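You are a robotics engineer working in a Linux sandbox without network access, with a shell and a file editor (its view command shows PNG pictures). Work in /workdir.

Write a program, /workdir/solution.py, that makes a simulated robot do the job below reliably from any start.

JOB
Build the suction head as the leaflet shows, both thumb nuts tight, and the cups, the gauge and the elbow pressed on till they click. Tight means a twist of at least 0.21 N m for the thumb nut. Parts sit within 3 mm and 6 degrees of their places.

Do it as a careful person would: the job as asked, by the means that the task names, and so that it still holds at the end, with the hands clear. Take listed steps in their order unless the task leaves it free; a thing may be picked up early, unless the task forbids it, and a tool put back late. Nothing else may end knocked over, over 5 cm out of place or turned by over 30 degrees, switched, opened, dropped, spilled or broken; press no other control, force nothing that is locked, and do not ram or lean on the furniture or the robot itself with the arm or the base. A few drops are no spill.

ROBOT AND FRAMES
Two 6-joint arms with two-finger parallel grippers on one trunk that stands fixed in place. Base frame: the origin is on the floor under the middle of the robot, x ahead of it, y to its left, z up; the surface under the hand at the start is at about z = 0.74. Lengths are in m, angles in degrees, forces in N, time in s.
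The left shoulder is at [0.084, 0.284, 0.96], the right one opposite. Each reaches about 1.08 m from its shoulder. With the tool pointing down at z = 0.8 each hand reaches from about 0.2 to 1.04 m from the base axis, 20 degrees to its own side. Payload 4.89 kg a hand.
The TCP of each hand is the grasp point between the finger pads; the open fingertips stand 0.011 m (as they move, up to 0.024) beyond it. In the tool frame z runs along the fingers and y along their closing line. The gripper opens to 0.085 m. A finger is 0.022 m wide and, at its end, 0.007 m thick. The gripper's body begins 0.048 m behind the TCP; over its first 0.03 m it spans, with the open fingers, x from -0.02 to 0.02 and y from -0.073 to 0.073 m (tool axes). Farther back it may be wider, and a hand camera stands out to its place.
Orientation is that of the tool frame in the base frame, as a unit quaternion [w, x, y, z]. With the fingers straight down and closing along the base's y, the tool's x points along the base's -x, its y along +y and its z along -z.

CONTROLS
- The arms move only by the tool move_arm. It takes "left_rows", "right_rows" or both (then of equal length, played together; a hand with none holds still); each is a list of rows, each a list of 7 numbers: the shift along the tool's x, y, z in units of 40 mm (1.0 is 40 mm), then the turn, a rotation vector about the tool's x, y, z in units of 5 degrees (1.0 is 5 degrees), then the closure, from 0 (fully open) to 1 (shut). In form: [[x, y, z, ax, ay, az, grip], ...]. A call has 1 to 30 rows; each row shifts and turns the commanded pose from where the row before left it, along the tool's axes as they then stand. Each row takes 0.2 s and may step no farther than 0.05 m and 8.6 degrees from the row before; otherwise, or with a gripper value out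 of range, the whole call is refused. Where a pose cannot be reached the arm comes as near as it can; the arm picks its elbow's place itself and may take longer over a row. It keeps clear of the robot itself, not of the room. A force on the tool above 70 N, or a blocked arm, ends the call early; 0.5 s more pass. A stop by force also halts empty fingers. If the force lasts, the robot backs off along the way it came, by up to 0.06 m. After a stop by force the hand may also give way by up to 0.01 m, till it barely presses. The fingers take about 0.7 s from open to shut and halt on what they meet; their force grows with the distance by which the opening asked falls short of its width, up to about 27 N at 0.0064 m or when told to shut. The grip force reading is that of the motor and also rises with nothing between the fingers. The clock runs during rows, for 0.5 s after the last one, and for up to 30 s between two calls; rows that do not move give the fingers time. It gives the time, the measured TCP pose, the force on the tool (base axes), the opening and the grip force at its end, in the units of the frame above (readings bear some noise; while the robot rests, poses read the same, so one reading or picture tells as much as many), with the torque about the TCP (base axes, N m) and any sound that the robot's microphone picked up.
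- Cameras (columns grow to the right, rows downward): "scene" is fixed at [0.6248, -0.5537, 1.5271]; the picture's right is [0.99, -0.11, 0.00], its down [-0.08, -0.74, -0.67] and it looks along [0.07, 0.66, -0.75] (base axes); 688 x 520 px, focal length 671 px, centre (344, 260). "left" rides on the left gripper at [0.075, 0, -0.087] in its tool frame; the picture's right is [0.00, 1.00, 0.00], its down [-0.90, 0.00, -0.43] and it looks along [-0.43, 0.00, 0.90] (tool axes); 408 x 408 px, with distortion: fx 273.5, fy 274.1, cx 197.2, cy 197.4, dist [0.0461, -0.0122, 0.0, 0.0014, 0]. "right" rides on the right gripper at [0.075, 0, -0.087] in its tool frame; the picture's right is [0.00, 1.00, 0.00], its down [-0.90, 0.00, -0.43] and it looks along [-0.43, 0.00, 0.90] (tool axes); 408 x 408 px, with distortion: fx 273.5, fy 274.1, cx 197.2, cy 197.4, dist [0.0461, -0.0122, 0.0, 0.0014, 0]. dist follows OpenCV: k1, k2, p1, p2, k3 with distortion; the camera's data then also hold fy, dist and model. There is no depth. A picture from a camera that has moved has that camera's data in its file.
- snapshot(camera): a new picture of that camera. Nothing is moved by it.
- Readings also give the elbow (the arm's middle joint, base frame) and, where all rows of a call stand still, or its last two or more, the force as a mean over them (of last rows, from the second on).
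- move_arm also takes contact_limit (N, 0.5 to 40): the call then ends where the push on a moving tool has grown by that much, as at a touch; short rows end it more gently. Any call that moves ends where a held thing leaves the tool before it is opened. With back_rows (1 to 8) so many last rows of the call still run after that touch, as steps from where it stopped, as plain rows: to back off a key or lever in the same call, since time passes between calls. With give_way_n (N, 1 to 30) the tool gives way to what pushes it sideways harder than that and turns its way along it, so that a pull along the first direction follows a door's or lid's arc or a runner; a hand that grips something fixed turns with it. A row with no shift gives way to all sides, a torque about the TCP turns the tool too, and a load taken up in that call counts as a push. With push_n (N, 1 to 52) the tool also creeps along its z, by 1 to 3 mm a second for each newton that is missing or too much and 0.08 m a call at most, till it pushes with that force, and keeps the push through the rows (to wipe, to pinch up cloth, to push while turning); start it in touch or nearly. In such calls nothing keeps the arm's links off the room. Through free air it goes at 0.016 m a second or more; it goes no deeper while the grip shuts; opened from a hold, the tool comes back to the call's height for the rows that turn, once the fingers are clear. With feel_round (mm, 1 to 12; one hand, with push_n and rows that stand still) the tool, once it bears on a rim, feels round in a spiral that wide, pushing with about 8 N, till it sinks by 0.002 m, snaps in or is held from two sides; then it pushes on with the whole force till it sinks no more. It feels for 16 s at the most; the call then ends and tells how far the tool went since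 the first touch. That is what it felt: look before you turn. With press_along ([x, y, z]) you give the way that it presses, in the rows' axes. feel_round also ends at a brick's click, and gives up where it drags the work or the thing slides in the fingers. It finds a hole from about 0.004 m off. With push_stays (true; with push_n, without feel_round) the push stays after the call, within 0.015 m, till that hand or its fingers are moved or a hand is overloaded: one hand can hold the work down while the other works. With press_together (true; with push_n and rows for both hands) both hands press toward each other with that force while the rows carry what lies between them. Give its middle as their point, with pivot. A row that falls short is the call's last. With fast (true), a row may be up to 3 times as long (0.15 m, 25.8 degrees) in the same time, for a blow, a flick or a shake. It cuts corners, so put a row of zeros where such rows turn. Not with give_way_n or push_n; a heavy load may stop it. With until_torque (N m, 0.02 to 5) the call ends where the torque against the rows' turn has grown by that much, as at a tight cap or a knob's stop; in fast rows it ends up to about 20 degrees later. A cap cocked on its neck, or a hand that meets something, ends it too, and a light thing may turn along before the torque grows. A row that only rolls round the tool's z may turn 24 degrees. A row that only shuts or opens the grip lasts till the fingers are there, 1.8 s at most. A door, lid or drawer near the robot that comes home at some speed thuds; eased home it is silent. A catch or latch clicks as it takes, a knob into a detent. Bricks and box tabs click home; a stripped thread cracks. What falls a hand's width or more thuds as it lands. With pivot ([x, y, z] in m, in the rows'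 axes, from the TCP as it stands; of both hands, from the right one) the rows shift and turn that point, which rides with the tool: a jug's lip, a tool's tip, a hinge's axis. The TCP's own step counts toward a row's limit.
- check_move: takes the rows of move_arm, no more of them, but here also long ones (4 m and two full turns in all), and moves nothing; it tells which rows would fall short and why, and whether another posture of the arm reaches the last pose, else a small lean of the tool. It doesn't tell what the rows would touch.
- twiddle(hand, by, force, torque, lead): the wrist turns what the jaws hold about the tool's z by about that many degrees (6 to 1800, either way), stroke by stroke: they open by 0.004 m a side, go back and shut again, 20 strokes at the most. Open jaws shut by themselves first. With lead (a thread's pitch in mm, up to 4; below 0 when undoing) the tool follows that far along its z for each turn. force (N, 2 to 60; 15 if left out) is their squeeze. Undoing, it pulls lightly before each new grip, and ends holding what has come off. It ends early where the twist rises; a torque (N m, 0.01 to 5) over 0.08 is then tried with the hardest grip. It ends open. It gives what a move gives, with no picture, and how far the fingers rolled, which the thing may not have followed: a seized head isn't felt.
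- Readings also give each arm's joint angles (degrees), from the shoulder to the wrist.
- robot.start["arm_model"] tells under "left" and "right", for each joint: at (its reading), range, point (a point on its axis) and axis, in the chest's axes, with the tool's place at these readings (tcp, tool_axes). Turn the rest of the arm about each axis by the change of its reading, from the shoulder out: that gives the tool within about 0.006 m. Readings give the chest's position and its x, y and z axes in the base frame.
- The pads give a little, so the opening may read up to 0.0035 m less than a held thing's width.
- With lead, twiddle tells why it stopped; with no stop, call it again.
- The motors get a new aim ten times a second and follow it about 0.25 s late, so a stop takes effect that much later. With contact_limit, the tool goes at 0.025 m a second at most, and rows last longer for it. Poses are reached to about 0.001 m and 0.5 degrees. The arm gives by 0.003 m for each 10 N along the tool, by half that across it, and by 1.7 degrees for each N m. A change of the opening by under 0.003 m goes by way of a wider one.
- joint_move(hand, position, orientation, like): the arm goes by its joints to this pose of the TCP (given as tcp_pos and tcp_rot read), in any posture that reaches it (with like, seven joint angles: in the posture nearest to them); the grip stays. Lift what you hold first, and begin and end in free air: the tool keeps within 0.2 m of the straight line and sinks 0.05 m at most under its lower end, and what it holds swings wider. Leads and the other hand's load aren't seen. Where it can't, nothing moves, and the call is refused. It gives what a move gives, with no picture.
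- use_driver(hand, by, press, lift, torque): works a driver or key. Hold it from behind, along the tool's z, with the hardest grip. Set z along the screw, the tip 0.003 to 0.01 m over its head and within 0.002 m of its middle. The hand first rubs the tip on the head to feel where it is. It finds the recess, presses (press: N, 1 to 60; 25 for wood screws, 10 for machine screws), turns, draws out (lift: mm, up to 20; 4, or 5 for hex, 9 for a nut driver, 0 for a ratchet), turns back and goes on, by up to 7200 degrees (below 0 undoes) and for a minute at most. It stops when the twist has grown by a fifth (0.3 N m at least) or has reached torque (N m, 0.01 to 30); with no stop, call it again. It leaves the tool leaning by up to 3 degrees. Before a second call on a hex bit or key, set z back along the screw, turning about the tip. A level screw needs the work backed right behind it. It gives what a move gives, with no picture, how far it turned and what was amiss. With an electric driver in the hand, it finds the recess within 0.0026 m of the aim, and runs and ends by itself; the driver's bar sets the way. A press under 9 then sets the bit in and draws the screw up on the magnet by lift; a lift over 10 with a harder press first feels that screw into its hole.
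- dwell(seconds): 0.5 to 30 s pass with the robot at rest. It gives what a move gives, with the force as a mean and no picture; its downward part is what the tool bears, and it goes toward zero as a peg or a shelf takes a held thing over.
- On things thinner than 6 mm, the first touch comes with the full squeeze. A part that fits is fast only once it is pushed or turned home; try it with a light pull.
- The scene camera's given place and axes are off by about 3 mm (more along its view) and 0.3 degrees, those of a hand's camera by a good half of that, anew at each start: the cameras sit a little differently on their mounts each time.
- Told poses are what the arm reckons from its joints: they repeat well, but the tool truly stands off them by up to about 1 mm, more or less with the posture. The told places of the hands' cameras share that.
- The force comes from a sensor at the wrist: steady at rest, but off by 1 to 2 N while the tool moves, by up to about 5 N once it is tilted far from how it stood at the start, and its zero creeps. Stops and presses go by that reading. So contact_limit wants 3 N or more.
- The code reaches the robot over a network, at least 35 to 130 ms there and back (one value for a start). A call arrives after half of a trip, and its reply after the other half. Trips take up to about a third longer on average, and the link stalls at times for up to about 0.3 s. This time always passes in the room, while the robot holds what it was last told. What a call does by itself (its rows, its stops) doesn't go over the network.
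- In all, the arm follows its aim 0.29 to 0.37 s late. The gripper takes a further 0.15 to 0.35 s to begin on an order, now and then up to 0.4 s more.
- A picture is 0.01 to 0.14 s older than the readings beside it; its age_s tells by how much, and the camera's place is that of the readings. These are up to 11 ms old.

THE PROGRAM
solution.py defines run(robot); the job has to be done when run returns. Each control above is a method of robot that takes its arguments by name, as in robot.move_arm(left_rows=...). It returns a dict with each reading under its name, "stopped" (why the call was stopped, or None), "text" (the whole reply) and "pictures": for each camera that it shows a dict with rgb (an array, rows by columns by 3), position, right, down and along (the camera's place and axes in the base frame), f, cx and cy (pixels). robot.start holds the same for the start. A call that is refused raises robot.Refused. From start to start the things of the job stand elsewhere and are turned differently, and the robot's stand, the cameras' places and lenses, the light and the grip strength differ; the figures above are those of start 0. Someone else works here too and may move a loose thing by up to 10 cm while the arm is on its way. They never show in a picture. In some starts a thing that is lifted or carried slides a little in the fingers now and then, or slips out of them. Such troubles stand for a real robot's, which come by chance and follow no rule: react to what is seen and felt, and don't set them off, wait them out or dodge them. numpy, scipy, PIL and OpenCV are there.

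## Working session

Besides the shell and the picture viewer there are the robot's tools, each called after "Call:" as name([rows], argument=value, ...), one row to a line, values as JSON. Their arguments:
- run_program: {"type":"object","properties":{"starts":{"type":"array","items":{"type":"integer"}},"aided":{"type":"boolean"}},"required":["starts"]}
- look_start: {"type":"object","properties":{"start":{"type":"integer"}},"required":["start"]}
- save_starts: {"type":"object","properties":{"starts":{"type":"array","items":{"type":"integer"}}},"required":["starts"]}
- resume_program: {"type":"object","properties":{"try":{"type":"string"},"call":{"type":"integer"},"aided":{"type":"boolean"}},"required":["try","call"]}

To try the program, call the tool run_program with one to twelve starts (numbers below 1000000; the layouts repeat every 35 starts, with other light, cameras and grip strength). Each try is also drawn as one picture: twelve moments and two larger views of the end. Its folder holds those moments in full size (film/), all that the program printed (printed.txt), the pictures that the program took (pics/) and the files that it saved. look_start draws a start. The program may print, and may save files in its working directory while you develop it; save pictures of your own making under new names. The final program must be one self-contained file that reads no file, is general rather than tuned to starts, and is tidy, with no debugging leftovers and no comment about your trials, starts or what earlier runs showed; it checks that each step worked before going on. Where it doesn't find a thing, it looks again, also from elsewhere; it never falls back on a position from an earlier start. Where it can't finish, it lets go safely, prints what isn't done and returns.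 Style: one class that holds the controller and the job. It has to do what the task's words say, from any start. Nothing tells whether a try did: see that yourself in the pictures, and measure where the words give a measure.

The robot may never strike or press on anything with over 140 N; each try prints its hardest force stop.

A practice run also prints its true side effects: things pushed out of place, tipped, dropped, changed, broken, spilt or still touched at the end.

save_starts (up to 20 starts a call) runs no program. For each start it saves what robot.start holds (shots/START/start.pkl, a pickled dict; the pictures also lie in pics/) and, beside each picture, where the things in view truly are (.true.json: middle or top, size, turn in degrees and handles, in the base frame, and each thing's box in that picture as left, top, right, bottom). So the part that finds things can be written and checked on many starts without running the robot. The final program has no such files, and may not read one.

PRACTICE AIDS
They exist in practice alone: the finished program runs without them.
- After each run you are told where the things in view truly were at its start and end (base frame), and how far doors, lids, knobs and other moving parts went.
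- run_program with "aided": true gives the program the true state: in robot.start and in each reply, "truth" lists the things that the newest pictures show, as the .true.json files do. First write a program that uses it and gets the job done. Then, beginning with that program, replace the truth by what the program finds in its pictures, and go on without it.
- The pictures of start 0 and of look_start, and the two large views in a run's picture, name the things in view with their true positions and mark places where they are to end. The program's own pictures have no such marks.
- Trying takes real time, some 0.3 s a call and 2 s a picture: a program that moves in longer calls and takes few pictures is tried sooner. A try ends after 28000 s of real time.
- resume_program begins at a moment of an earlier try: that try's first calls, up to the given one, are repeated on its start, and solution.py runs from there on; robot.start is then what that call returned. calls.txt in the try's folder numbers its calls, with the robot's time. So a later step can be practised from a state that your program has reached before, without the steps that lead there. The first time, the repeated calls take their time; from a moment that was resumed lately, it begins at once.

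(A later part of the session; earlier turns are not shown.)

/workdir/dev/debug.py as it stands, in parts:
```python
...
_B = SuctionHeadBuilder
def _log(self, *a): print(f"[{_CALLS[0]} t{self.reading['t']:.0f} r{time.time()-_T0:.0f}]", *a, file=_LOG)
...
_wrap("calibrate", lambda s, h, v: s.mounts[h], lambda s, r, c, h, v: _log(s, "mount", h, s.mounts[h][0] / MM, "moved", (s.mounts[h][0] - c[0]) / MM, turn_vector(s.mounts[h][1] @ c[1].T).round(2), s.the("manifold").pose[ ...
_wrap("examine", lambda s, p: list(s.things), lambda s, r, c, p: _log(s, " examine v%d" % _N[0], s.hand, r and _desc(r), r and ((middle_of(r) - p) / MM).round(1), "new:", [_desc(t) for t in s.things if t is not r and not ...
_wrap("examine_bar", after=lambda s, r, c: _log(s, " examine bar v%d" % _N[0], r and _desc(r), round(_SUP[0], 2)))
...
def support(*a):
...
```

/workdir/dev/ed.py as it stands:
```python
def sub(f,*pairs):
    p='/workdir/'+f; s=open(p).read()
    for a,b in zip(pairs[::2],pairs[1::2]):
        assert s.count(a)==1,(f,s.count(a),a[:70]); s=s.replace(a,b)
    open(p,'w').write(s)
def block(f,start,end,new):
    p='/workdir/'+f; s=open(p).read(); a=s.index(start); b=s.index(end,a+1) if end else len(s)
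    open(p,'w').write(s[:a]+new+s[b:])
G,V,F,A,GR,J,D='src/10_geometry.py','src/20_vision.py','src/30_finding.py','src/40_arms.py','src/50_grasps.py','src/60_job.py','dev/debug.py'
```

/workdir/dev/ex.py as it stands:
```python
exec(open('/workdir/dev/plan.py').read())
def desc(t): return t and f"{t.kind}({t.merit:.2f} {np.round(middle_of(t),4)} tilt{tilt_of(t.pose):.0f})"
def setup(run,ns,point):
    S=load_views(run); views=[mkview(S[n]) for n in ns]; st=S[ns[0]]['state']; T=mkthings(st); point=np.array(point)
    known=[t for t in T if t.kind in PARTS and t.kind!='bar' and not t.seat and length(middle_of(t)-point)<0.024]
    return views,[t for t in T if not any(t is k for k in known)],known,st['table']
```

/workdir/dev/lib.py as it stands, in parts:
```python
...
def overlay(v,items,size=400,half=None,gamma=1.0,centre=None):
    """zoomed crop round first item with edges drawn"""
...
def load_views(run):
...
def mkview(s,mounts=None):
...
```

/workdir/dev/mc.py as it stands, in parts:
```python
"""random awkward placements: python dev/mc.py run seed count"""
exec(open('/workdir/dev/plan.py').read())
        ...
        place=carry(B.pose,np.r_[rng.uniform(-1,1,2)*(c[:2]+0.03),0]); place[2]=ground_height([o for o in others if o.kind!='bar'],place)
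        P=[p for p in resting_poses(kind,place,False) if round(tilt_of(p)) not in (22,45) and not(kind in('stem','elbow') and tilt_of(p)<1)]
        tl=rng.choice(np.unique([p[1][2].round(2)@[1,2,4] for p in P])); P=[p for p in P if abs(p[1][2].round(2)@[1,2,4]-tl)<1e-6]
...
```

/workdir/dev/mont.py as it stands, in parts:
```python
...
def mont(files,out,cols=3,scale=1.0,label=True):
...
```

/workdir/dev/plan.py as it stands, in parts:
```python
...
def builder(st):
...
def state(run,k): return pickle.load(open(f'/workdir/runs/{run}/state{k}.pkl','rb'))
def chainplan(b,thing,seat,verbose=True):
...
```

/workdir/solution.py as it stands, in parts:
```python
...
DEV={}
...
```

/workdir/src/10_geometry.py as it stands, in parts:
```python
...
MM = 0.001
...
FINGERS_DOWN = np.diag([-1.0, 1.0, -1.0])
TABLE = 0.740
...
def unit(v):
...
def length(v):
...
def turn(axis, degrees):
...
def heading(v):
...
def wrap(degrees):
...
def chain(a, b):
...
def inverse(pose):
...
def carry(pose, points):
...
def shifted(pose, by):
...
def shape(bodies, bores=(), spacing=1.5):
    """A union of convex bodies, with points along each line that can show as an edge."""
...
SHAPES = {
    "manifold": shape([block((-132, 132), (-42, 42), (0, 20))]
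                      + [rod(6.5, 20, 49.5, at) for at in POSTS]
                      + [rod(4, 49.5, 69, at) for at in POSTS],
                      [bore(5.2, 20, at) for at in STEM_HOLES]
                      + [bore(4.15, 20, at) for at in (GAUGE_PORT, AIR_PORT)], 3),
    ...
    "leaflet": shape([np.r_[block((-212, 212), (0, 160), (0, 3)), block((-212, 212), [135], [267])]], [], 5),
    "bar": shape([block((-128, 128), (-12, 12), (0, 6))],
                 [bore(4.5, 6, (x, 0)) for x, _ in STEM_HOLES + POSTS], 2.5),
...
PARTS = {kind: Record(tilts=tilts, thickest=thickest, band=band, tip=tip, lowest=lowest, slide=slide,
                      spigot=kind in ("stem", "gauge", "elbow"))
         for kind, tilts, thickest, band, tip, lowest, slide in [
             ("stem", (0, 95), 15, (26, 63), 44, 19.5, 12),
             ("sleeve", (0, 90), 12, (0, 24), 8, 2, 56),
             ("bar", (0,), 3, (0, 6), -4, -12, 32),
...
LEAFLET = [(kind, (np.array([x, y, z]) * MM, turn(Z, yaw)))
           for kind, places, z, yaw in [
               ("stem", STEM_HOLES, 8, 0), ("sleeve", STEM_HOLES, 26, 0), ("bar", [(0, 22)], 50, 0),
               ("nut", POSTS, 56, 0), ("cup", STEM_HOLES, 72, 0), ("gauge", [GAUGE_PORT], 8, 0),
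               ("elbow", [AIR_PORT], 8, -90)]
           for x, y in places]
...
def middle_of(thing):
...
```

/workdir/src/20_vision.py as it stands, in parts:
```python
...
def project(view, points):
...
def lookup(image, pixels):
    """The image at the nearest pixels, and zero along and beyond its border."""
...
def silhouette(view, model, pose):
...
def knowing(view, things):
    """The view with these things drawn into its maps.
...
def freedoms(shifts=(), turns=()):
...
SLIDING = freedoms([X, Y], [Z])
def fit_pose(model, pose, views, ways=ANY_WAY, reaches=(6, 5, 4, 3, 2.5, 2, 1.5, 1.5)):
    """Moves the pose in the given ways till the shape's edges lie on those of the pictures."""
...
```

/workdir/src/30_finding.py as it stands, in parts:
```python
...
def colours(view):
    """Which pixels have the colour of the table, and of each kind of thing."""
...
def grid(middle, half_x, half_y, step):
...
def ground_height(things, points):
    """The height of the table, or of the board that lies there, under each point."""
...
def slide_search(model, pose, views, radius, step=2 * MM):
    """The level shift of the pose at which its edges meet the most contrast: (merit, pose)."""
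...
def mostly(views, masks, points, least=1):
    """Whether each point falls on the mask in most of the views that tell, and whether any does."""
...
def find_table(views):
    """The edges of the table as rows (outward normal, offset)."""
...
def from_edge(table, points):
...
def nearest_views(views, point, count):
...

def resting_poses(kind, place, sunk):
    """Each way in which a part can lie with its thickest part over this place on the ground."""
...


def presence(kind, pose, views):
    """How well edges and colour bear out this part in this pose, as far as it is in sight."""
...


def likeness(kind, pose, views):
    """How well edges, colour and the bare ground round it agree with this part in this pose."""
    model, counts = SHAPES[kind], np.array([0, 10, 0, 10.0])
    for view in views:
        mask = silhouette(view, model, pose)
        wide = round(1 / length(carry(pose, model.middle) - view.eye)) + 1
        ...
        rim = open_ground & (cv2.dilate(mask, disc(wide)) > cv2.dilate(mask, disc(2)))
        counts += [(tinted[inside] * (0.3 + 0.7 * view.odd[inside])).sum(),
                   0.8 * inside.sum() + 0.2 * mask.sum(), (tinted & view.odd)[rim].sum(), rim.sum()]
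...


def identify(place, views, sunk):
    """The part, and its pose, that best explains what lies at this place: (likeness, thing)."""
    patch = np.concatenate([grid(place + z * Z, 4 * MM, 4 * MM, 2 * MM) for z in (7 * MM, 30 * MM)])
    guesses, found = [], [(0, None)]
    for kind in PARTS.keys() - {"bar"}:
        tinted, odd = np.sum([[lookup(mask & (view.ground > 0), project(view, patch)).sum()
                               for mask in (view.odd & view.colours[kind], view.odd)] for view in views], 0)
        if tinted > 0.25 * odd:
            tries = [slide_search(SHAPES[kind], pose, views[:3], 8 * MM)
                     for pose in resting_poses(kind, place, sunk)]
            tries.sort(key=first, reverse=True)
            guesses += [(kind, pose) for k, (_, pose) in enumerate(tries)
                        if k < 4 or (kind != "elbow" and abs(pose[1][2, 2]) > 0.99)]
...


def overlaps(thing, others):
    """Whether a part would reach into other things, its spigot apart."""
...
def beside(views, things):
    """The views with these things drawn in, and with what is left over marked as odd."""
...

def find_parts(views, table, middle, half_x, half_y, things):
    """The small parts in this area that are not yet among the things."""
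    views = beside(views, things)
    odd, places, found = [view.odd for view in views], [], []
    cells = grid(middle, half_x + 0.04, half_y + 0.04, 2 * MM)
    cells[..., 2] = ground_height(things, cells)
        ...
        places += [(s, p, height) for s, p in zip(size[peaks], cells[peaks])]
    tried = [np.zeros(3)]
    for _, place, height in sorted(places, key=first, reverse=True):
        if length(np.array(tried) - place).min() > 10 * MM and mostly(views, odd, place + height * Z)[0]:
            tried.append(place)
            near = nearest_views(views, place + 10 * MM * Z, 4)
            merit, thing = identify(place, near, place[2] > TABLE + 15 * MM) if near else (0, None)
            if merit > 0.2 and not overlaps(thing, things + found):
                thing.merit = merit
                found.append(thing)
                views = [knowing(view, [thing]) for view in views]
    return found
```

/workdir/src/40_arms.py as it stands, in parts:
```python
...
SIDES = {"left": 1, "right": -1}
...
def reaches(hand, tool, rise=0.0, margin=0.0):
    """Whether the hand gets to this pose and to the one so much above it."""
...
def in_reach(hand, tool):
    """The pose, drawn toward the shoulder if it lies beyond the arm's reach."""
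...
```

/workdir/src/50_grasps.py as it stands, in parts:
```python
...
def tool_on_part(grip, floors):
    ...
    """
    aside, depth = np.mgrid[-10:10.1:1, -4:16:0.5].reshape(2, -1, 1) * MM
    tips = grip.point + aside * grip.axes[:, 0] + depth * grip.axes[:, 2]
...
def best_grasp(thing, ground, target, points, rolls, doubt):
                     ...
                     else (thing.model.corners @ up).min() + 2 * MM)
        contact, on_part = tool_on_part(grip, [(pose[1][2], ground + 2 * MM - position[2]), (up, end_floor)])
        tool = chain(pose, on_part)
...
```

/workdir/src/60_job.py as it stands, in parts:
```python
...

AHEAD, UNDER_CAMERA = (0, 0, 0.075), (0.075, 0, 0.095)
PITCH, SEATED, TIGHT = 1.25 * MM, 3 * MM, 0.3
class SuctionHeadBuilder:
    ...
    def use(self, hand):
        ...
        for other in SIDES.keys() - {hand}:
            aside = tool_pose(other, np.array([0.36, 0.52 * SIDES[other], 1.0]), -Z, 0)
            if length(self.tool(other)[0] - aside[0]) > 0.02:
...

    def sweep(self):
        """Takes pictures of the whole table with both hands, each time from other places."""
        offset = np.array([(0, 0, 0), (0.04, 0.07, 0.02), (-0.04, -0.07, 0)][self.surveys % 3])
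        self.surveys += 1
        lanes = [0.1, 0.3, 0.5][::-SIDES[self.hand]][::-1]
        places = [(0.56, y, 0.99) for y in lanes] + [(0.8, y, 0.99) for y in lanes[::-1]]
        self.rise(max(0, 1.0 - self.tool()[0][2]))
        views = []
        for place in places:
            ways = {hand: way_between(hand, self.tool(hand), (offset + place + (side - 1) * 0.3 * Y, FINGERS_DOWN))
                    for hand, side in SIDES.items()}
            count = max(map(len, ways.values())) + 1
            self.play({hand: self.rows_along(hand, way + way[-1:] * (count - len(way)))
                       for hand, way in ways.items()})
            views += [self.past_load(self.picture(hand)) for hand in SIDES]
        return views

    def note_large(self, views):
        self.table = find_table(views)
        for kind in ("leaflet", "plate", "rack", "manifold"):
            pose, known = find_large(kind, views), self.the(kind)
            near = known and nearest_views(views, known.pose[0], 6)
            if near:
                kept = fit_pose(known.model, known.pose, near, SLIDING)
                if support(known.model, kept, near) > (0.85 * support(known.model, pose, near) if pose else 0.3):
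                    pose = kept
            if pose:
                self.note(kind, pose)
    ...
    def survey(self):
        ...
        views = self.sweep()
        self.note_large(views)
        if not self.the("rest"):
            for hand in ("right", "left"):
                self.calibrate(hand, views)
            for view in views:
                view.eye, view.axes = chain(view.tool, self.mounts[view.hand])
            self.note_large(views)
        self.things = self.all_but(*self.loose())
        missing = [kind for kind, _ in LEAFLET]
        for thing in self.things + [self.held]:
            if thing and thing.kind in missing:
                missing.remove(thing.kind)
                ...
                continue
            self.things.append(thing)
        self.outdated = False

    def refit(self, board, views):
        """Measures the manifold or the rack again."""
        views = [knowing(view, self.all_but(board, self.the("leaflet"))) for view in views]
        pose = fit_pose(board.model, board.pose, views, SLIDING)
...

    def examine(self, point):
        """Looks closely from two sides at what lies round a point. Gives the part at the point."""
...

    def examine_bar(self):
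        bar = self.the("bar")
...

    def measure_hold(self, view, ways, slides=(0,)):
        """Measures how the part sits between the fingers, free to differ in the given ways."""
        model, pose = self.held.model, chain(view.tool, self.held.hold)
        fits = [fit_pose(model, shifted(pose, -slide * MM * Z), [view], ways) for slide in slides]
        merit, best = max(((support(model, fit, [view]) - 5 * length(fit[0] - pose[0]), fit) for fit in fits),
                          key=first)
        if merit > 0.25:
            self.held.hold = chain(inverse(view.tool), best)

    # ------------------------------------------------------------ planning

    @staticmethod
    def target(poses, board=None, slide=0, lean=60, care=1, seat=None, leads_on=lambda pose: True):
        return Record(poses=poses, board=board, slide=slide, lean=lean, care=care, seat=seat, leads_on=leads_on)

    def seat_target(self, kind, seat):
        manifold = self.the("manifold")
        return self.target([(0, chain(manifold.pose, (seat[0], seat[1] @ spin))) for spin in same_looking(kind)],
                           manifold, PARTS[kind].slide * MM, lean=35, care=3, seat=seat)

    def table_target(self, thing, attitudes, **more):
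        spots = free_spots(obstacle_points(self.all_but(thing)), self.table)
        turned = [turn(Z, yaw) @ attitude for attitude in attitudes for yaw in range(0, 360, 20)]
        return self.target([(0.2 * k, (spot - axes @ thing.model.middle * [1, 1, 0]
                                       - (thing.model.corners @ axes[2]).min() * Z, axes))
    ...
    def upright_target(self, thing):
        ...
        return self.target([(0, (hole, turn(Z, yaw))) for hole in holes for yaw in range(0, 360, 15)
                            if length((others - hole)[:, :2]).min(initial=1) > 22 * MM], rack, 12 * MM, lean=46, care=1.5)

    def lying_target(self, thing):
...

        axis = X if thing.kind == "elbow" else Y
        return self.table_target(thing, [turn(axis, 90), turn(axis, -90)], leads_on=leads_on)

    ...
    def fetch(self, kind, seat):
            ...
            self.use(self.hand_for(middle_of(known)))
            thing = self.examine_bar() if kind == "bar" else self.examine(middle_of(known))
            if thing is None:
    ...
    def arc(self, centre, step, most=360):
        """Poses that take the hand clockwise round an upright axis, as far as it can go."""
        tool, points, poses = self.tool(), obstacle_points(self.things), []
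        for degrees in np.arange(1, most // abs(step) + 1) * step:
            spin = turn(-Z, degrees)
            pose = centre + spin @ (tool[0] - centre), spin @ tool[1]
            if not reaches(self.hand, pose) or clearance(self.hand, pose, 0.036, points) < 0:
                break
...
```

View /workdir/v/a.png

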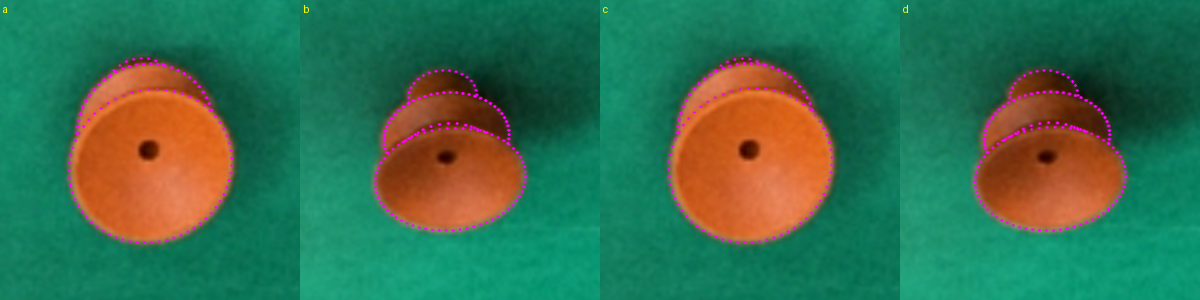

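```bash
cd /workdir && python - <<'E'
exec(open('/workdir/dev/ed.py').read())
sub(G,'''    "bar": shape([block((-128''','''    "wall": shape([block((0, 1300), (130, 131), (0, 750))], [], 22),
    "bar": shape([block((-128''',
 '("stem", (0, 95), 15,','("stem", (0, 25, 50, 68, 82, 95, 106, 118), 15,')
block(F,'def resting_poses','def presence','''def resting_poses(kind, place):
    """Each way in which a part can lie with its thickest part over this place on the ground.

    On a board it may also stand in a hole, or lean down from there to the table.
    """
    part, model, rise = PARTS[kind], SHAPES[kind], place[2] - TABLE
    attitudes = [turn(Y, tilt) for tilt in part.tilts]
    if kind == "elbow":
        attitudes += [turn(X, 90), turn(X, -90)]
    for attitude in attitudes:
        heights, erect = [-(model.corners @ attitude[2]).min()], abs(attitude[2, 2]) > 0.99
        if rise > 15 * MM and part.spigot and attitude[2, 2] > 0.99:
            heights.append(-12 * MM)
        elif rise > 0 and (attitude[2, 2] < -0.2 if kind == "stem" else kind == "nut" and not erect):
            heights = [heights[0] - rise] + heights * (kind == "nut")
        step = 360 if erect and kind != "elbow" else 10 if kind == "stem" else 20
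        for yaw, height in itertools.product(range(0, 360, step), heights):
            axes = turn(Z, yaw) @ attitude
            yield place - axes[:, 2] * [1, 1, 0] * part.thickest * MM + height * Z, axes


def place_of(thing, things):
    """The place on the ground under a part's thickest part."""
    x, y, _ = point = carry(thing.pose, PARTS[thing.kind].thickest * MM * Z)
    return np.array([x, y, ground_height(things, point)])


''')
sub(F,'def identify(place, views, sunk):','def identify(place, views):',
'''            tries = [slide_search(SHAPES[kind], pose, views[:3], 8 * MM)
                     for pose in resting_poses(kind, place, sunk)]
            tries.sort(key=first, reverse=True)
''','''            tries = [slide_search(SHAPES[kind], pose, views[:3], 8 * MM) for pose in resting_poses(kind, place)]
            tries.sort(key=lambda guess: -guess[0] * np.mean(
                [0.3 + lookup(view.colours[kind], project(view, carry(guess[1], SHAPES[kind].cloud)))
                 for view in views[:3]]))
''',
'''    patch = np.concatenate([grid(place + z * Z, 4 * MM, 4 * MM, 2 * MM) for z in (7 * MM, 30 * MM)])
    guesses, found = [], [(0, None)]
    for kind in PARTS.keys() - {"bar"}:
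''','''    patch = np.concatenate([grid(place + z * Z, 4 * MM, 4 * MM, 2 * MM) for z in (7 * MM, 30 * MM)])
    views, guesses, found = nearest_views(views, place + 10 * MM * Z, 4), [], [(0, None)]
    for kind in (kind for kind in PARTS if views and kind != "bar"):
''',
'''def find_parts(views, table, middle, half_x, half_y, things):
    """The small parts in this area that are not yet among the things."""
    views = beside(views, things)
    odd, places, found = [view.odd for view in views], [], []
''','''def find_parts(views, table, middle, half_x, half_y, things, expected=()):
    """The small parts in this area that are not yet among the things."""
    views = beside(views, things)
    odd, found = [view.odd for view in views], []
    places = [(np.inf, place_of(thing, things), None) for thing in expected]
''')
block(F,'    tried = [np.zeros(3)]',None,'''    tried = [np.zeros(3)]
    for _, place, height in sorted(places, key=first, reverse=True):
        if length(np.array(tried) - place).min() < 10 * MM or (height and not mostly(views, odd, place + height * Z)[0]):
            continue
        tried.append(place)
        merit, thing = identify(place, views)
        if merit > 0.12 and length(place_of(thing, things) - place) > 4 * MM:
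            merit, thing = max((merit, thing), identify(place_of(thing, things), views), key=first)
        if merit > 0.2 and not overlaps(thing, things + found):
            thing.merit = merit
            found.append(thing)
            views = [knowing(view, [thing]) for view in views]
    return found
''')
sub(GR,'np.mgrid[-10:10.1:1, -4:16:0.5]','np.mgrid[-16:16.1:1, -4:16:0.5]','ground + 2 * MM - position[2]','ground + 1.5 * MM - position[2]')
sub(J,'AHEAD, UNDER_CAMERA = (0, 0, 0.075), (0.075, 0, 0.095)','UNDER_CAMERA, AHEAD, ASLANT = (0.075, 0, 0.095), (0, 0, 0.075), (-0.04, 0, 0.065)',
 'np.array([0.36, 0.52 * SIDES[other], 1.0])','np.array([0.36, 0.5 * SIDES[other], 1.0])',
 '12 * MM, lean=46, care=1.5)','12 * MM, lean=55, care=1.5)')
block(J,'    def sweep(self):','        for kind in ("leaflet"','''    def sweep(self):
        """Takes pictures of the whole table with both hands, each time from other places and sides."""
        ahead, spin = [(0, 0), (0.06, 60), (0.03, -60), (-0.03, 0)][self.surveys % 4]
        self.surveys += 1
        lanes = np.array([0.17, 0, -0.17]) * -SIDES[self.hand]
        self.rise(max(0, 1.0 - self.tool()[0][2]))
        views = []
        for x, lane in [(0.56, lane) for lane in lanes] + [(0.8, lane) for lane in lanes[::-1]]:
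            ways = {}
            for hand, side in SIDES.items():
                y = lane + 0.25 * side
                goal = np.array([x + ahead, y, 0.99]), turn(X, 85 * y * abs(y)) @ turn(Z, spin) @ FINGERS_DOWN
                ways[hand] = way_between(hand, self.tool(hand), in_reach(hand, goal))
            count = max(map(len, ways.values())) + 1
            self.play({hand: self.rows_along(hand, way + way[-1:] * (count - len(way)))
                       for hand, way in ways.items()})
            views += [self.past_load(self.picture(hand)) for hand in SIDES]
        return views

    def note_table(self, views):
        """Keeps the table's edges, and the wall that stands a little beyond the left one."""
        self.table = find_table(views)
        left = min(-(offset + 0.8 * x) / y for x, y, offset in self.table if y > 0)
        self.note("wall", (np.array([0, left, TABLE]), EYE))

    def note_large(self, views):
''')
sub(J,'''        self.note_large(views)
        if not self.the("rest"):
            for hand in ("right", "left"):
                self.calibrate(hand, views)
            for view in views:
                view.eye, view.axes = chain(view.tool, self.mounts[view.hand])
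            self.note_large(views)
        self.things = self.all_but(*self.loose())
''','''        if not self.the("rest"):
            self.note_table(views)
            self.note_large(views)
            for hand in ("right", "left"):
                self.calibrate(hand, views)
            for view in views:
                view.eye, view.axes = chain(view.tool, self.mounts[view.hand])
        self.note_large(views)
        before, self.things = self.loose(), self.all_but(*self.loose())
''','''            self.things.append(thing)
        self.outdated = False
''','''            self.things.append(thing)
        self.things += [hidden for hidden in before if hidden.kind in missing and hidden.kind != "bar" and all(
            length(middle_of(hidden) - middle_of(thing)) > 24 * MM for thing in self.loose())]
        self.outdated = False
''','self.all_but(board, self.the("leaflet"))','self.all_but(board, self.the("leaflet"), self.the("wall"))',
'self.examine(middle_of(known))','self.examine(known)',
'''            if not reaches(self.hand, pose) or clearance(self.hand, pose, 0.036, points) < 0:''',
'''            if not reaches(self.hand, pose, 0, 2 * spare) or clearance(self.hand, pose, 0.036, points) < spare:''',
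'''        tool, points, poses = self.tool(), obstacle_points(self.things), []
        for degrees''','''        tool, points, poses = self.tool(), obstacle_points(self.things), []
        spare = 0.7 * MM if step < 0 else -0.7 * MM
        for degrees''',
'''        axis = X if thing.kind == "elbow" else Y
        return self.table_target(thing, [turn(axis, 90), turn(axis, -90)], leads_on=leads_on)''',
'''        axis, tilt = X if thing.kind == "elbow" else Y, 95 if thing.kind == "stem" else 90
        return self.table_target(thing, [turn(axis, tilt), turn(axis, -tilt)], leads_on=leads_on)''')
block(J,'    def examine(self, point):','    def examine_bar','''    def examine(self, known):
        """Looks closely at where a part should be: from two sides and, while in doubt, from more.

        Gives the part that lies there, or None.
        """
        point, roll = middle_of(known), wrap(self.roll() + 70 * min(self.failures, 1))

        def at_point(things):
            near = [(length(middle_of(thing) - point), thing) for thing in things if thing.kind != "bar"]
            return [thing for distance, thing in sorted(near, key=first) if distance < 24 * MM]

        others, views = self.all_but(*at_point(self.loose())), [self.look_at(point, UNDER_CAMERA, roll)]
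        for spot, spin in ((AHEAD, 0), (ASLANT, 50), (ASLANT, 130)):
            views.append(self.look_at(point, spot, roll - np.copysign(spin, roll)))
            for board in (self.the("manifold"), self.the("rack")):
                if board and ground_height([board], point) > TABLE:
                    self.refit(board, views)
            found = find_parts(views, self.table, point * [1, 1, 0], 0.05, 0.05, others, [known])
            thing = next(iter(at_point(found)), None)
            if thing and thing.merit > 0.53 - 0.04 * len(views):
                break
        self.things = others + found
        return thing

''')
block(J,'    def measure_hold','    # ------------------------------------------------------------ planning','''    def measure_hold(self, view, ways, slides=(0,)):
        """Measures how the part sits between the fingers, free to differ in the given ways.

        If it fits badly like that, it is taken to have tipped about the line between the pads.
        """
        model, pose, across = self.held.model, chain(view.tool, self.held.hold), view.tool[1][:, 1]
        middle = carry(pose, model.middle)

        def best_fit(guesses, free):
            fits = [fit_pose(model, guess, [view], free) for guess in guesses]
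            return max(((support(model, fit, [view]) - 5 * length(carry(fit, model.middle) - middle), fit)
                        for fit in fits), key=first)

        merit, best = best_fit([shifted(pose, -slide * MM * Z) for slide in slides], ways)
        if merit < 0.42:
            tips = [turn(across, degrees) for degrees in range(-90, 91, 10)]
            other, tipped = best_fit([(middle + tip @ (pose[0] - middle), tip @ pose[1]) for tip in tips],
                                     np.c_[ways, freedoms([], [across])])
            if other > merit + 0.14:
                merit, best = other, tipped
        if merit > 0.25:
            self.held.hold = chain(inverse(view.tool), best)

''')
sub(D,'((middle_of(r) - p) / MM)','((middle_of(r) - middle_of(p)) / MM)')
sub('dev/mc.py','resting_poses(kind,place,False) if round(tilt_of(p)) not in (22,45)','resting_poses(kind,place) if round(tilt_of(p)) not in (22,45,25,50,68,82,106,118) and carry(p,t.model.corners)[:,2].min()>place[2]-1e-4')
E
cat >> dev/ex.py <<'E'
def reex(run,ns,p,show=None):
    views,T,known,table=setup(run,ns,p); t0=time.time(); pt=middle_of(known[0]) if known else np.array(p)
    F=find_parts(views,table,pt*[1,1,0],.05,.05,T,known[:1]); print(run,ns,[desc(k) for k in known],'->',[desc(t) for t in F],'%.1fs'%(time.time()-t0))
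    if show is not None and F: show+=[overlay(v,[(F[0].model,F[0].pose)],250) for v in views]
E
OMP_NUM_THREADS=1 python - <<'E'
exec(open('/workdir/dev/ex.py').read())
I=[]
reex('018_start53',[133,134],(1.038,-0.378,0.752))
reex('018_start39',[72,73],(0.831,-0.347,0.755))
reex('018_start41',[91,92],(0.749,-0.246,0.755))
reex('018_start44',[100,101],(0.79,-0.309,0.755))
for ns in ([55,56],[105,106],[119,120],[147,148],[161,162],[175,176]): reex('018_start59',ns,(0.646,0.417,0.758),I)
mont(I,'v/a.png',6,1,['']*len(I))
S=load_views('018_start53')
for n in (136,137):
    b=builder(S[n]['state']); h=S[n]['state']['held']; b.held=Record(**h,model=SHAPES[h['kind']]); v=mkview(S[n]); t0=time.time()
    b.measure_hold(v,freedoms([X,Y]) if n==136 else freedoms([Z,v.tool[1][:,1]])); p=chain(v.tool,b.held.hold); print(tilt_of(p),p[0],support(b.held.model,p,[v]),time.time()-t0)
E
```

```text
018_start53 [133, 134] ['cup(0.50 [ 1.0364 -0.3819  0.752 ] tilt0)'] -> ['cup(0.68 [ 1.0371 -0.3795  0.752 ] tilt0)'] 0.4s
018_start39 [72, 73] ['nut(0.70 [ 0.8311 -0.3467  0.7555] tilt0)'] -> ['nut(0.20 [ 0.8304 -0.347   0.7555] tilt0)'] 1.5s
018_start41 [91, 92] ['nut(0.51 [ 0.749  -0.2468  0.7555] tilt0)'] -> ['nut(0.25 [ 0.7491 -0.2464  0.7555] tilt0)'] 1.0s
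018_start44 [100, 101] ['nut(0.56 [ 0.7904 -0.3101  0.7555] tilt0)'] -> [] 1.4s
018_start59 [55, 56] ['stem(0.27 [0.6431 0.4179 0.7603] tilt111)'] -> ['stem(0.41 [0.6438 0.4156 0.7575] tilt117)'] 1.7s
018_start59 [105, 106] ['stem(0.24 [0.6447 0.418  0.7599] tilt109)'] -> ['stem(0.37 [0.6439 0.4155 0.7581] tilt118)'] 2.0s
018_start59 [119, 120] ['stem(0.24 [0.6427 0.419  0.7607] tilt104)'] -> ['stem(0.37 [0.6439 0.4154 0.758 ] tilt118)'] 1.5s
018_start59 [147, 148] ['stem(0.22 [0.6448 0.4181 0.7604] tilt107)'] -> ['stem(0.37 [0.6438 0.4154 0.7577] tilt118)'] 1.5s
018_start59 [161, 162] ['stem(0.28 [0.643  0.417  0.7608] tilt111)'] -> ['stem(0.37 [0.6436 0.4153 0.7575] tilt118)'] 1.9s
018_start59 [175, 176] ['stem(0.23 [0.6415 0.4187 0.7643] tilt104)'] -> ['stem(0.38 [0.6438 0.4156 0.7574] tilt118)'] 1.5s
48.97230877247917 [ 1.0511 -0.3862  0.7475] 0.3117248943890641 0.188995361328125
0.1503639314513084 [ 0.8553 -0.0205  0.84  ] 0.33320810675187523 0.1769864559173584
```

View /workdir/v/a.png

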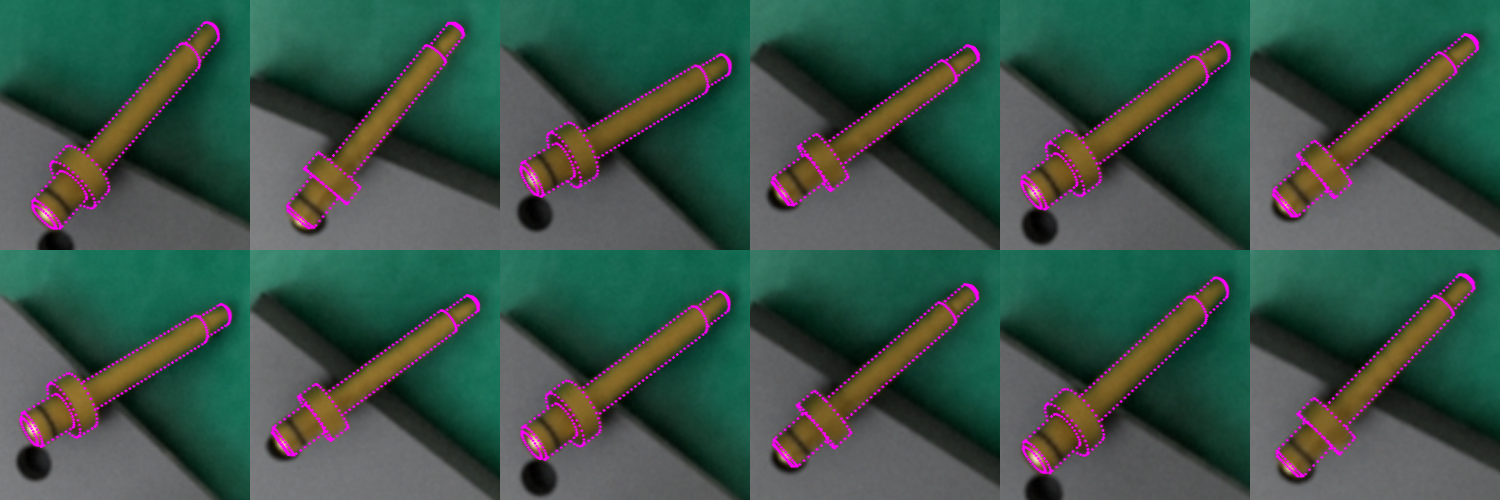

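```bash
cd /workdir && python - <<'E'
exec(open('/workdir/dev/ed.py').read())
sub(J,'''            tips = [turn(across, degrees) for degrees in range(-90, 91, 10)]
            other, tipped = best_fit([(middle + tip @ (pose[0] - middle), tip @ pose[1]) for tip in tips],
                                     np.c_[ways, freedoms([], [across])])
''','''            tips, aside = [turn(across, a) for a in range(-90, 91, 15)], unit(np.cross(across, middle - view.eye))
            other, tipped = best_fit([(middle + k * MM * aside + tip @ (pose[0] - middle), tip @ pose[1])
                                      for tip in tips for k in range(-8, 9, 4)], freedoms([across, aside], [across]))
''')
E
OMP_NUM_THREADS=1 python - <<'E'
exec(open('/workdir/dev/ex.py').read())
S=load_views('018_start53'); I=[]
for n in (136,137):
    b=builder(S[n]['state']); h=S[n]['state']['held']; b.held=Record(**h,model=SHAPES[h['kind']]); v=mkview(S[n]); t0=time.time()
    b.measure_hold(v,freedoms([X,Y]) if n==136 else freedoms([Z,v.tool[1][:,1]])); p=chain(v.tool,b.held.hold); print(tilt_of(p),p[0],support(b.held.model,p,[v]),time.time()-t0)
    I.append(overlay(v,[(b.held.model,p)],250))
m=SHAPES['nut']
for run,ns,p in (('018_start39',[72,73],(0.831,-0.347,0.755)),('018_start44',[100,101],(0.79,-0.309,0.755))):
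    views,T,known,table=setup(run,ns,p); vs=beside(views,T); q=fit_pose(m,known[0].pose,vs,SLIDING)
    for v in vs:
        s=silhouette(v,m,q)>0; print(run,'sup %.2f pres %.2f like %.2f tint %.2f odd %.2f ground %.2f'%(support(m,q,[v]),presence('nut',q,[v]),likeness('nut',q,[v]),v.colours['nut'][s].mean(),v.odd[s].mean(),(v.ground[s]>0).mean()))
        I.append(overlay(v,[(m,q)],250,40))
        w=Record(**{**vars(v),'rgb':np.dstack([v.odd*255.,v.colours['nut']*128.,(v.ground==0)*255.]).astype(np.float32)}); I.append(overlay(w,[(m,q)],250,40))
mont(I,'v/a.png',5,1,['']*len(I))
E
```

```text
1.5786431732962047 [ 1.0417 -0.3821  0.7387] 0.5181617095619081 0.6758925914764404
58.50250938620983 [ 0.8484 -0.0064  0.8417] 0.5166691426326245 0.6343948841094971
018_start39 sup 0.43 pres 0.43 like 0.16 tint 1.00 odd 0.10 ground 1.00
018_start39 sup 0.69 pres 0.69 like 0.21 tint 1.00 odd 0.24 ground 1.00
018_start44 sup 0.41 pres 0.41 like 0.18 tint 1.00 odd 0.24 ground 0.90
018_start44 sup 0.61 pres 0.61 like 0.16 tint 1.00 odd 0.13 ground 0.83
```

View /workdir/v/a.png

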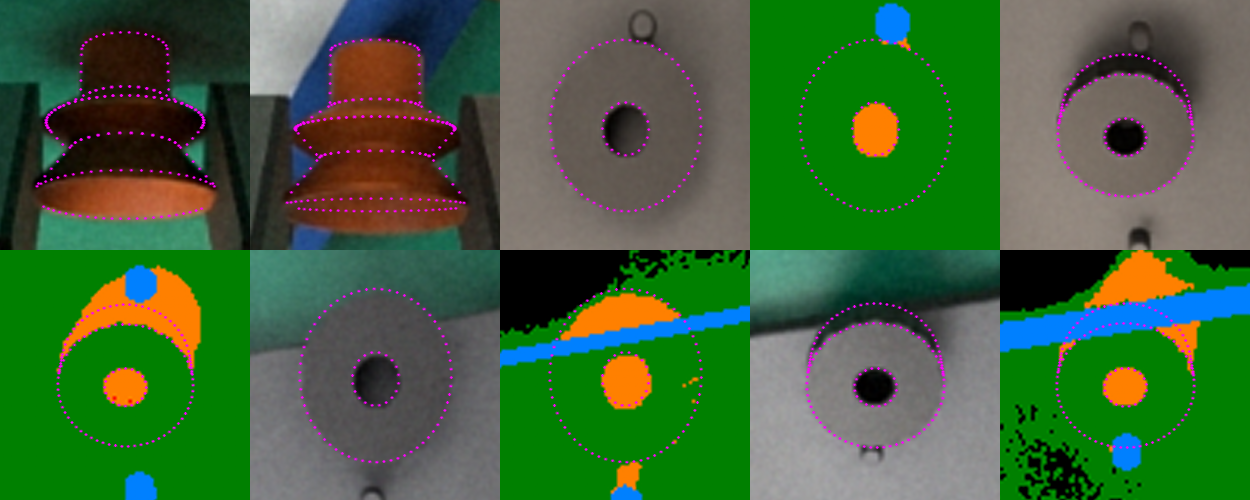

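```bash
cd /workdir && python - <<'E'
exec(open('/workdir/dev/ed.py').read())
sub(F,'''    """How well edges, colour and the bare ground round it agree with this part in this pose."""''',
'''    """How well edges, colour and the bare ground round it agree with this part in this pose.

    In a glare, a nut's top is as grey as the boards, so there it need not stand out as odd.
    """''','''        counts += [(tinted[inside] * (0.3 + 0.7 * view.odd[inside])).sum(),''',
'''        anyway = np.where((view.ground[inside] > 1) & (kind == "nut"), 0.75, 0.3)
        counts += [(tinted[inside] * np.maximum(anyway, view.odd[inside])).sum(),''',
'''        if tinted > 0.25 * odd:''','''        if tinted >= 0.25 * odd and (odd or kind == "nut"):''')
E
cat > dev/ls.py <<'E'
exec(open('/workdir/dev/plan.py').read())
rng=np.random.default_rng(int(sys.argv[1]))
for run in sys.argv[2:]:
  for i in range(5):
    b=builder(state(run,2)); t=b.loose('stem')[0]; rack=b.the('rack'); others=b.all_but(t)
    while True:
        place=carry(rack.pose,np.r_[rng.uniform(-1,1,2)*[0.13,0.1],0]); place[2]=ground_height(others,place)
        P=[p for p in resting_poses('stem',place) if round(tilt_of(p)) in (95,118,68)]; t.pose=P[rng.integers(len(P))]
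        p=carry(t.pose,t.model.cloud)
        d=min((carry(inverse(o.pose),p)@pl[:,:3].T+pl[:,3]).max(1).min() for o in others for pl in o.model.planes)
        if d>-0.3*MM and (round(tilt_of(t.pose))==95 or (d<1*MM and p[:,2].min()<TABLE+2*MM)) and from_edge(b.table,p).min()>0.01: break
    print(run[4:],place.round(2),round(tilt_of(t.pose)),round(heading(t.pose[1][:,2])),chainplan(b,t,LEAFLET[2][1]))
E
(OMP_NUM_THREADS=1 python dev/ls.py 1 018_start59 018_start39 & OMP_NUM_THREADS=1 python dev/ls.py 2 018_start43 018_start41; wait)
```

```text
start59 [0.64 0.29 0.76] 95 70 l c0.1 0>0 table/95 (1s) | l c8.0 45>50 rack/0 (1s) | l c0.0 0>0 seat/0 (0s)
start59 [0.78 0.32 0.76] 95 170 l c9.2 45>50 rack/0 (0s) | l c0.0 0>0 seat/0 (0s)
start59 [0.82 0.47 0.74] 95 160 l c7.3 55>40 rack/0 (0s) | l c0.0 0>0 seat/0 (0s)
start59 [0.78 0.39 0.76] 95 -50 l c8.0 45>50 rack/0 (0s) | l c0.0 0>0 seat/0 (0s)
start59 [0.72 0.27 0.74] 95 -150 l c9.8 45>50 rack/0 (1s) | l c0.0 0>0 seat/0 (0s)
start39 [0.95 0.31 0.74] 95 -30 l c4.4 25>25 table/95 (4s) | r c8.0 45>50 rack/0 (1s) | l c0.5 10>10 seat/0 (0s)
start39 [0.8  0.17 0.76] 95 10 l c2.3 15>0 table/95 (5s) | r c8.0 45>50 rack/0 (0s) | l c0.5 10>10 seat/0 (0s)
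start39 [0.76 0.2  0.74] 95 120 l c7.4 55>40 rack/0 (1s) | l c0.5 10>10 seat/0 (0s)
start39 [0.77 0.23 0.74] 95 130 l c7.3 55>40 rack/0 (0s) | l c0.5 10>10 seat/0 (0s)
start39 [0.89 0.12 0.74] 95 30 NONE(10s)
start43 [0.88 0.38 0.76] 95 100 l c7.3 55>40 rack/0 (0s) | l c0.5 10>10 seat/0 (0s)
start43 [0.94 0.36 0.74] 95 -110 NONE(13s)
start43 [0.92 0.36 0.76] 95 -80 l c0.1 0>0 table/95 (1s) | l c8.3 45>50 rack/0 (1s) | l c0.5 10>10 seat/0 (0s)
start43 [0.71 0.38 0.74] 95 -70 l c7.3 55>40 rack/0 (0s) | l c0.5 10>10 seat/0 (0s)
start43 [0.86 0.44 0.76] 95 120 l c7.3 55>40 rack/0 (0s) | l c0.5 10>10 seat/0 (0s)
start41 [0.57 0.16 0.74] 95 -60 l c0.2 0>0 table/95 (11s) | r c8.7 40>55 rack/0 (0s) | r c0.0 0>0 seat/0 (0s)
start41 [0.59 0.26 0.76] 95 -50 l c7.8 55>40 rack/0 (1s) | r c0.0 0>0 seat/0 (0s)
start41 [0.68 0.33 0.74] 95 130 l c7.3 55>40 rack/0 (0s) | r c0.0 0>0 seat/0 (0s)
start41 [0.6  0.25 0.76] 95 -50 l c8.2 40>55 rack/0 (1s) | r c0.0 0>0 seat/0 (0s)
start41 [0.7  0.23 0.76] 95 -130 r c8.4 40>55 rack/0 (1s) | r c0.0 0>0 seat/0 (0s)
```

```bash
cd /workdir && cat > dev/x3.py <<'E'
def experiment(b):
    rng = np.random.default_rng(DEV.get("seed", 0) + int(1e5 * abs(b.mounts["left"][0][0] + b.mounts["left"][0][1])))
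    focus, armed = [None], [False]
    loose, deliver, release = _B.loose, _B.deliver, _B.release
    def loose2(s, kind=None):
        L = loose(s, kind)
        if kind and focus[0] is not None:
            L = [t for t in L if all(length(middle_of(t) - p) > 0.012 for p in focus[0])]
        return L
    def deliver2(s, target):
        if not armed[0]: return deliver(s, target)
        armed[0] = False; kind = s.held.kind
        focus[0] = [middle_of(t) for t in loose(s, kind)]
        pts = obstacle_points(s.things)
        for k in range(400):
            p = s.tool()[0] + rng.uniform(0, DEV.get("toward", 0.4)) * (s.the("manifold").pose[0] - s.tool()[0]) * [1, 1, 0] + np.r_[rng.uniform(-0.02, 0.02, 2), rng.uniform(0.0, 0.03) + k * 3e-4]
            goal = p, turn(np.r_[rng.normal(size=2), 0], rng.uniform(0, 8 if kind == "bar" else 35)) @ s.tool()[1]
            if reaches(s.hand, goal) and lean_of(goal[1]) < 55 and from_edge(s.table, p) > 0.05 and clearance(s.hand, goal, s.gap() + 0.02, pts, s.load()) > 0.013: break
        s.travel(goal); s.held = None; s.set_opening(s.gap() + 0.02); s.stand(3); s.outdated = True
        raise RuntimeError(f"DROPPED {kind} at {p.round(3)}")
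    _B.loose, _B.deliver = loose2, deliver2
    for k in DEV.get("steps", [0, 15, 16, 4, 8, 11, 9]):
        focus[0], armed[0] = None, True
        ok = b.install(*LEAFLET[k]); _log(b, "RESULT", k, ok)
        if not ok: print("FAILED", LEAFLET[k][0])
        if b.held: b.deliver(b.target_for_load(None))
        if not ok and k == 0: break
    b.use(None)
_print = print
def print(*a, **k):
    if k or not str(a[0]).startswith("Trying"): _print(*a, **k)
E
python dev/mk.py add=dev/x3.py limit=3000
```

```text
1771 lines
```

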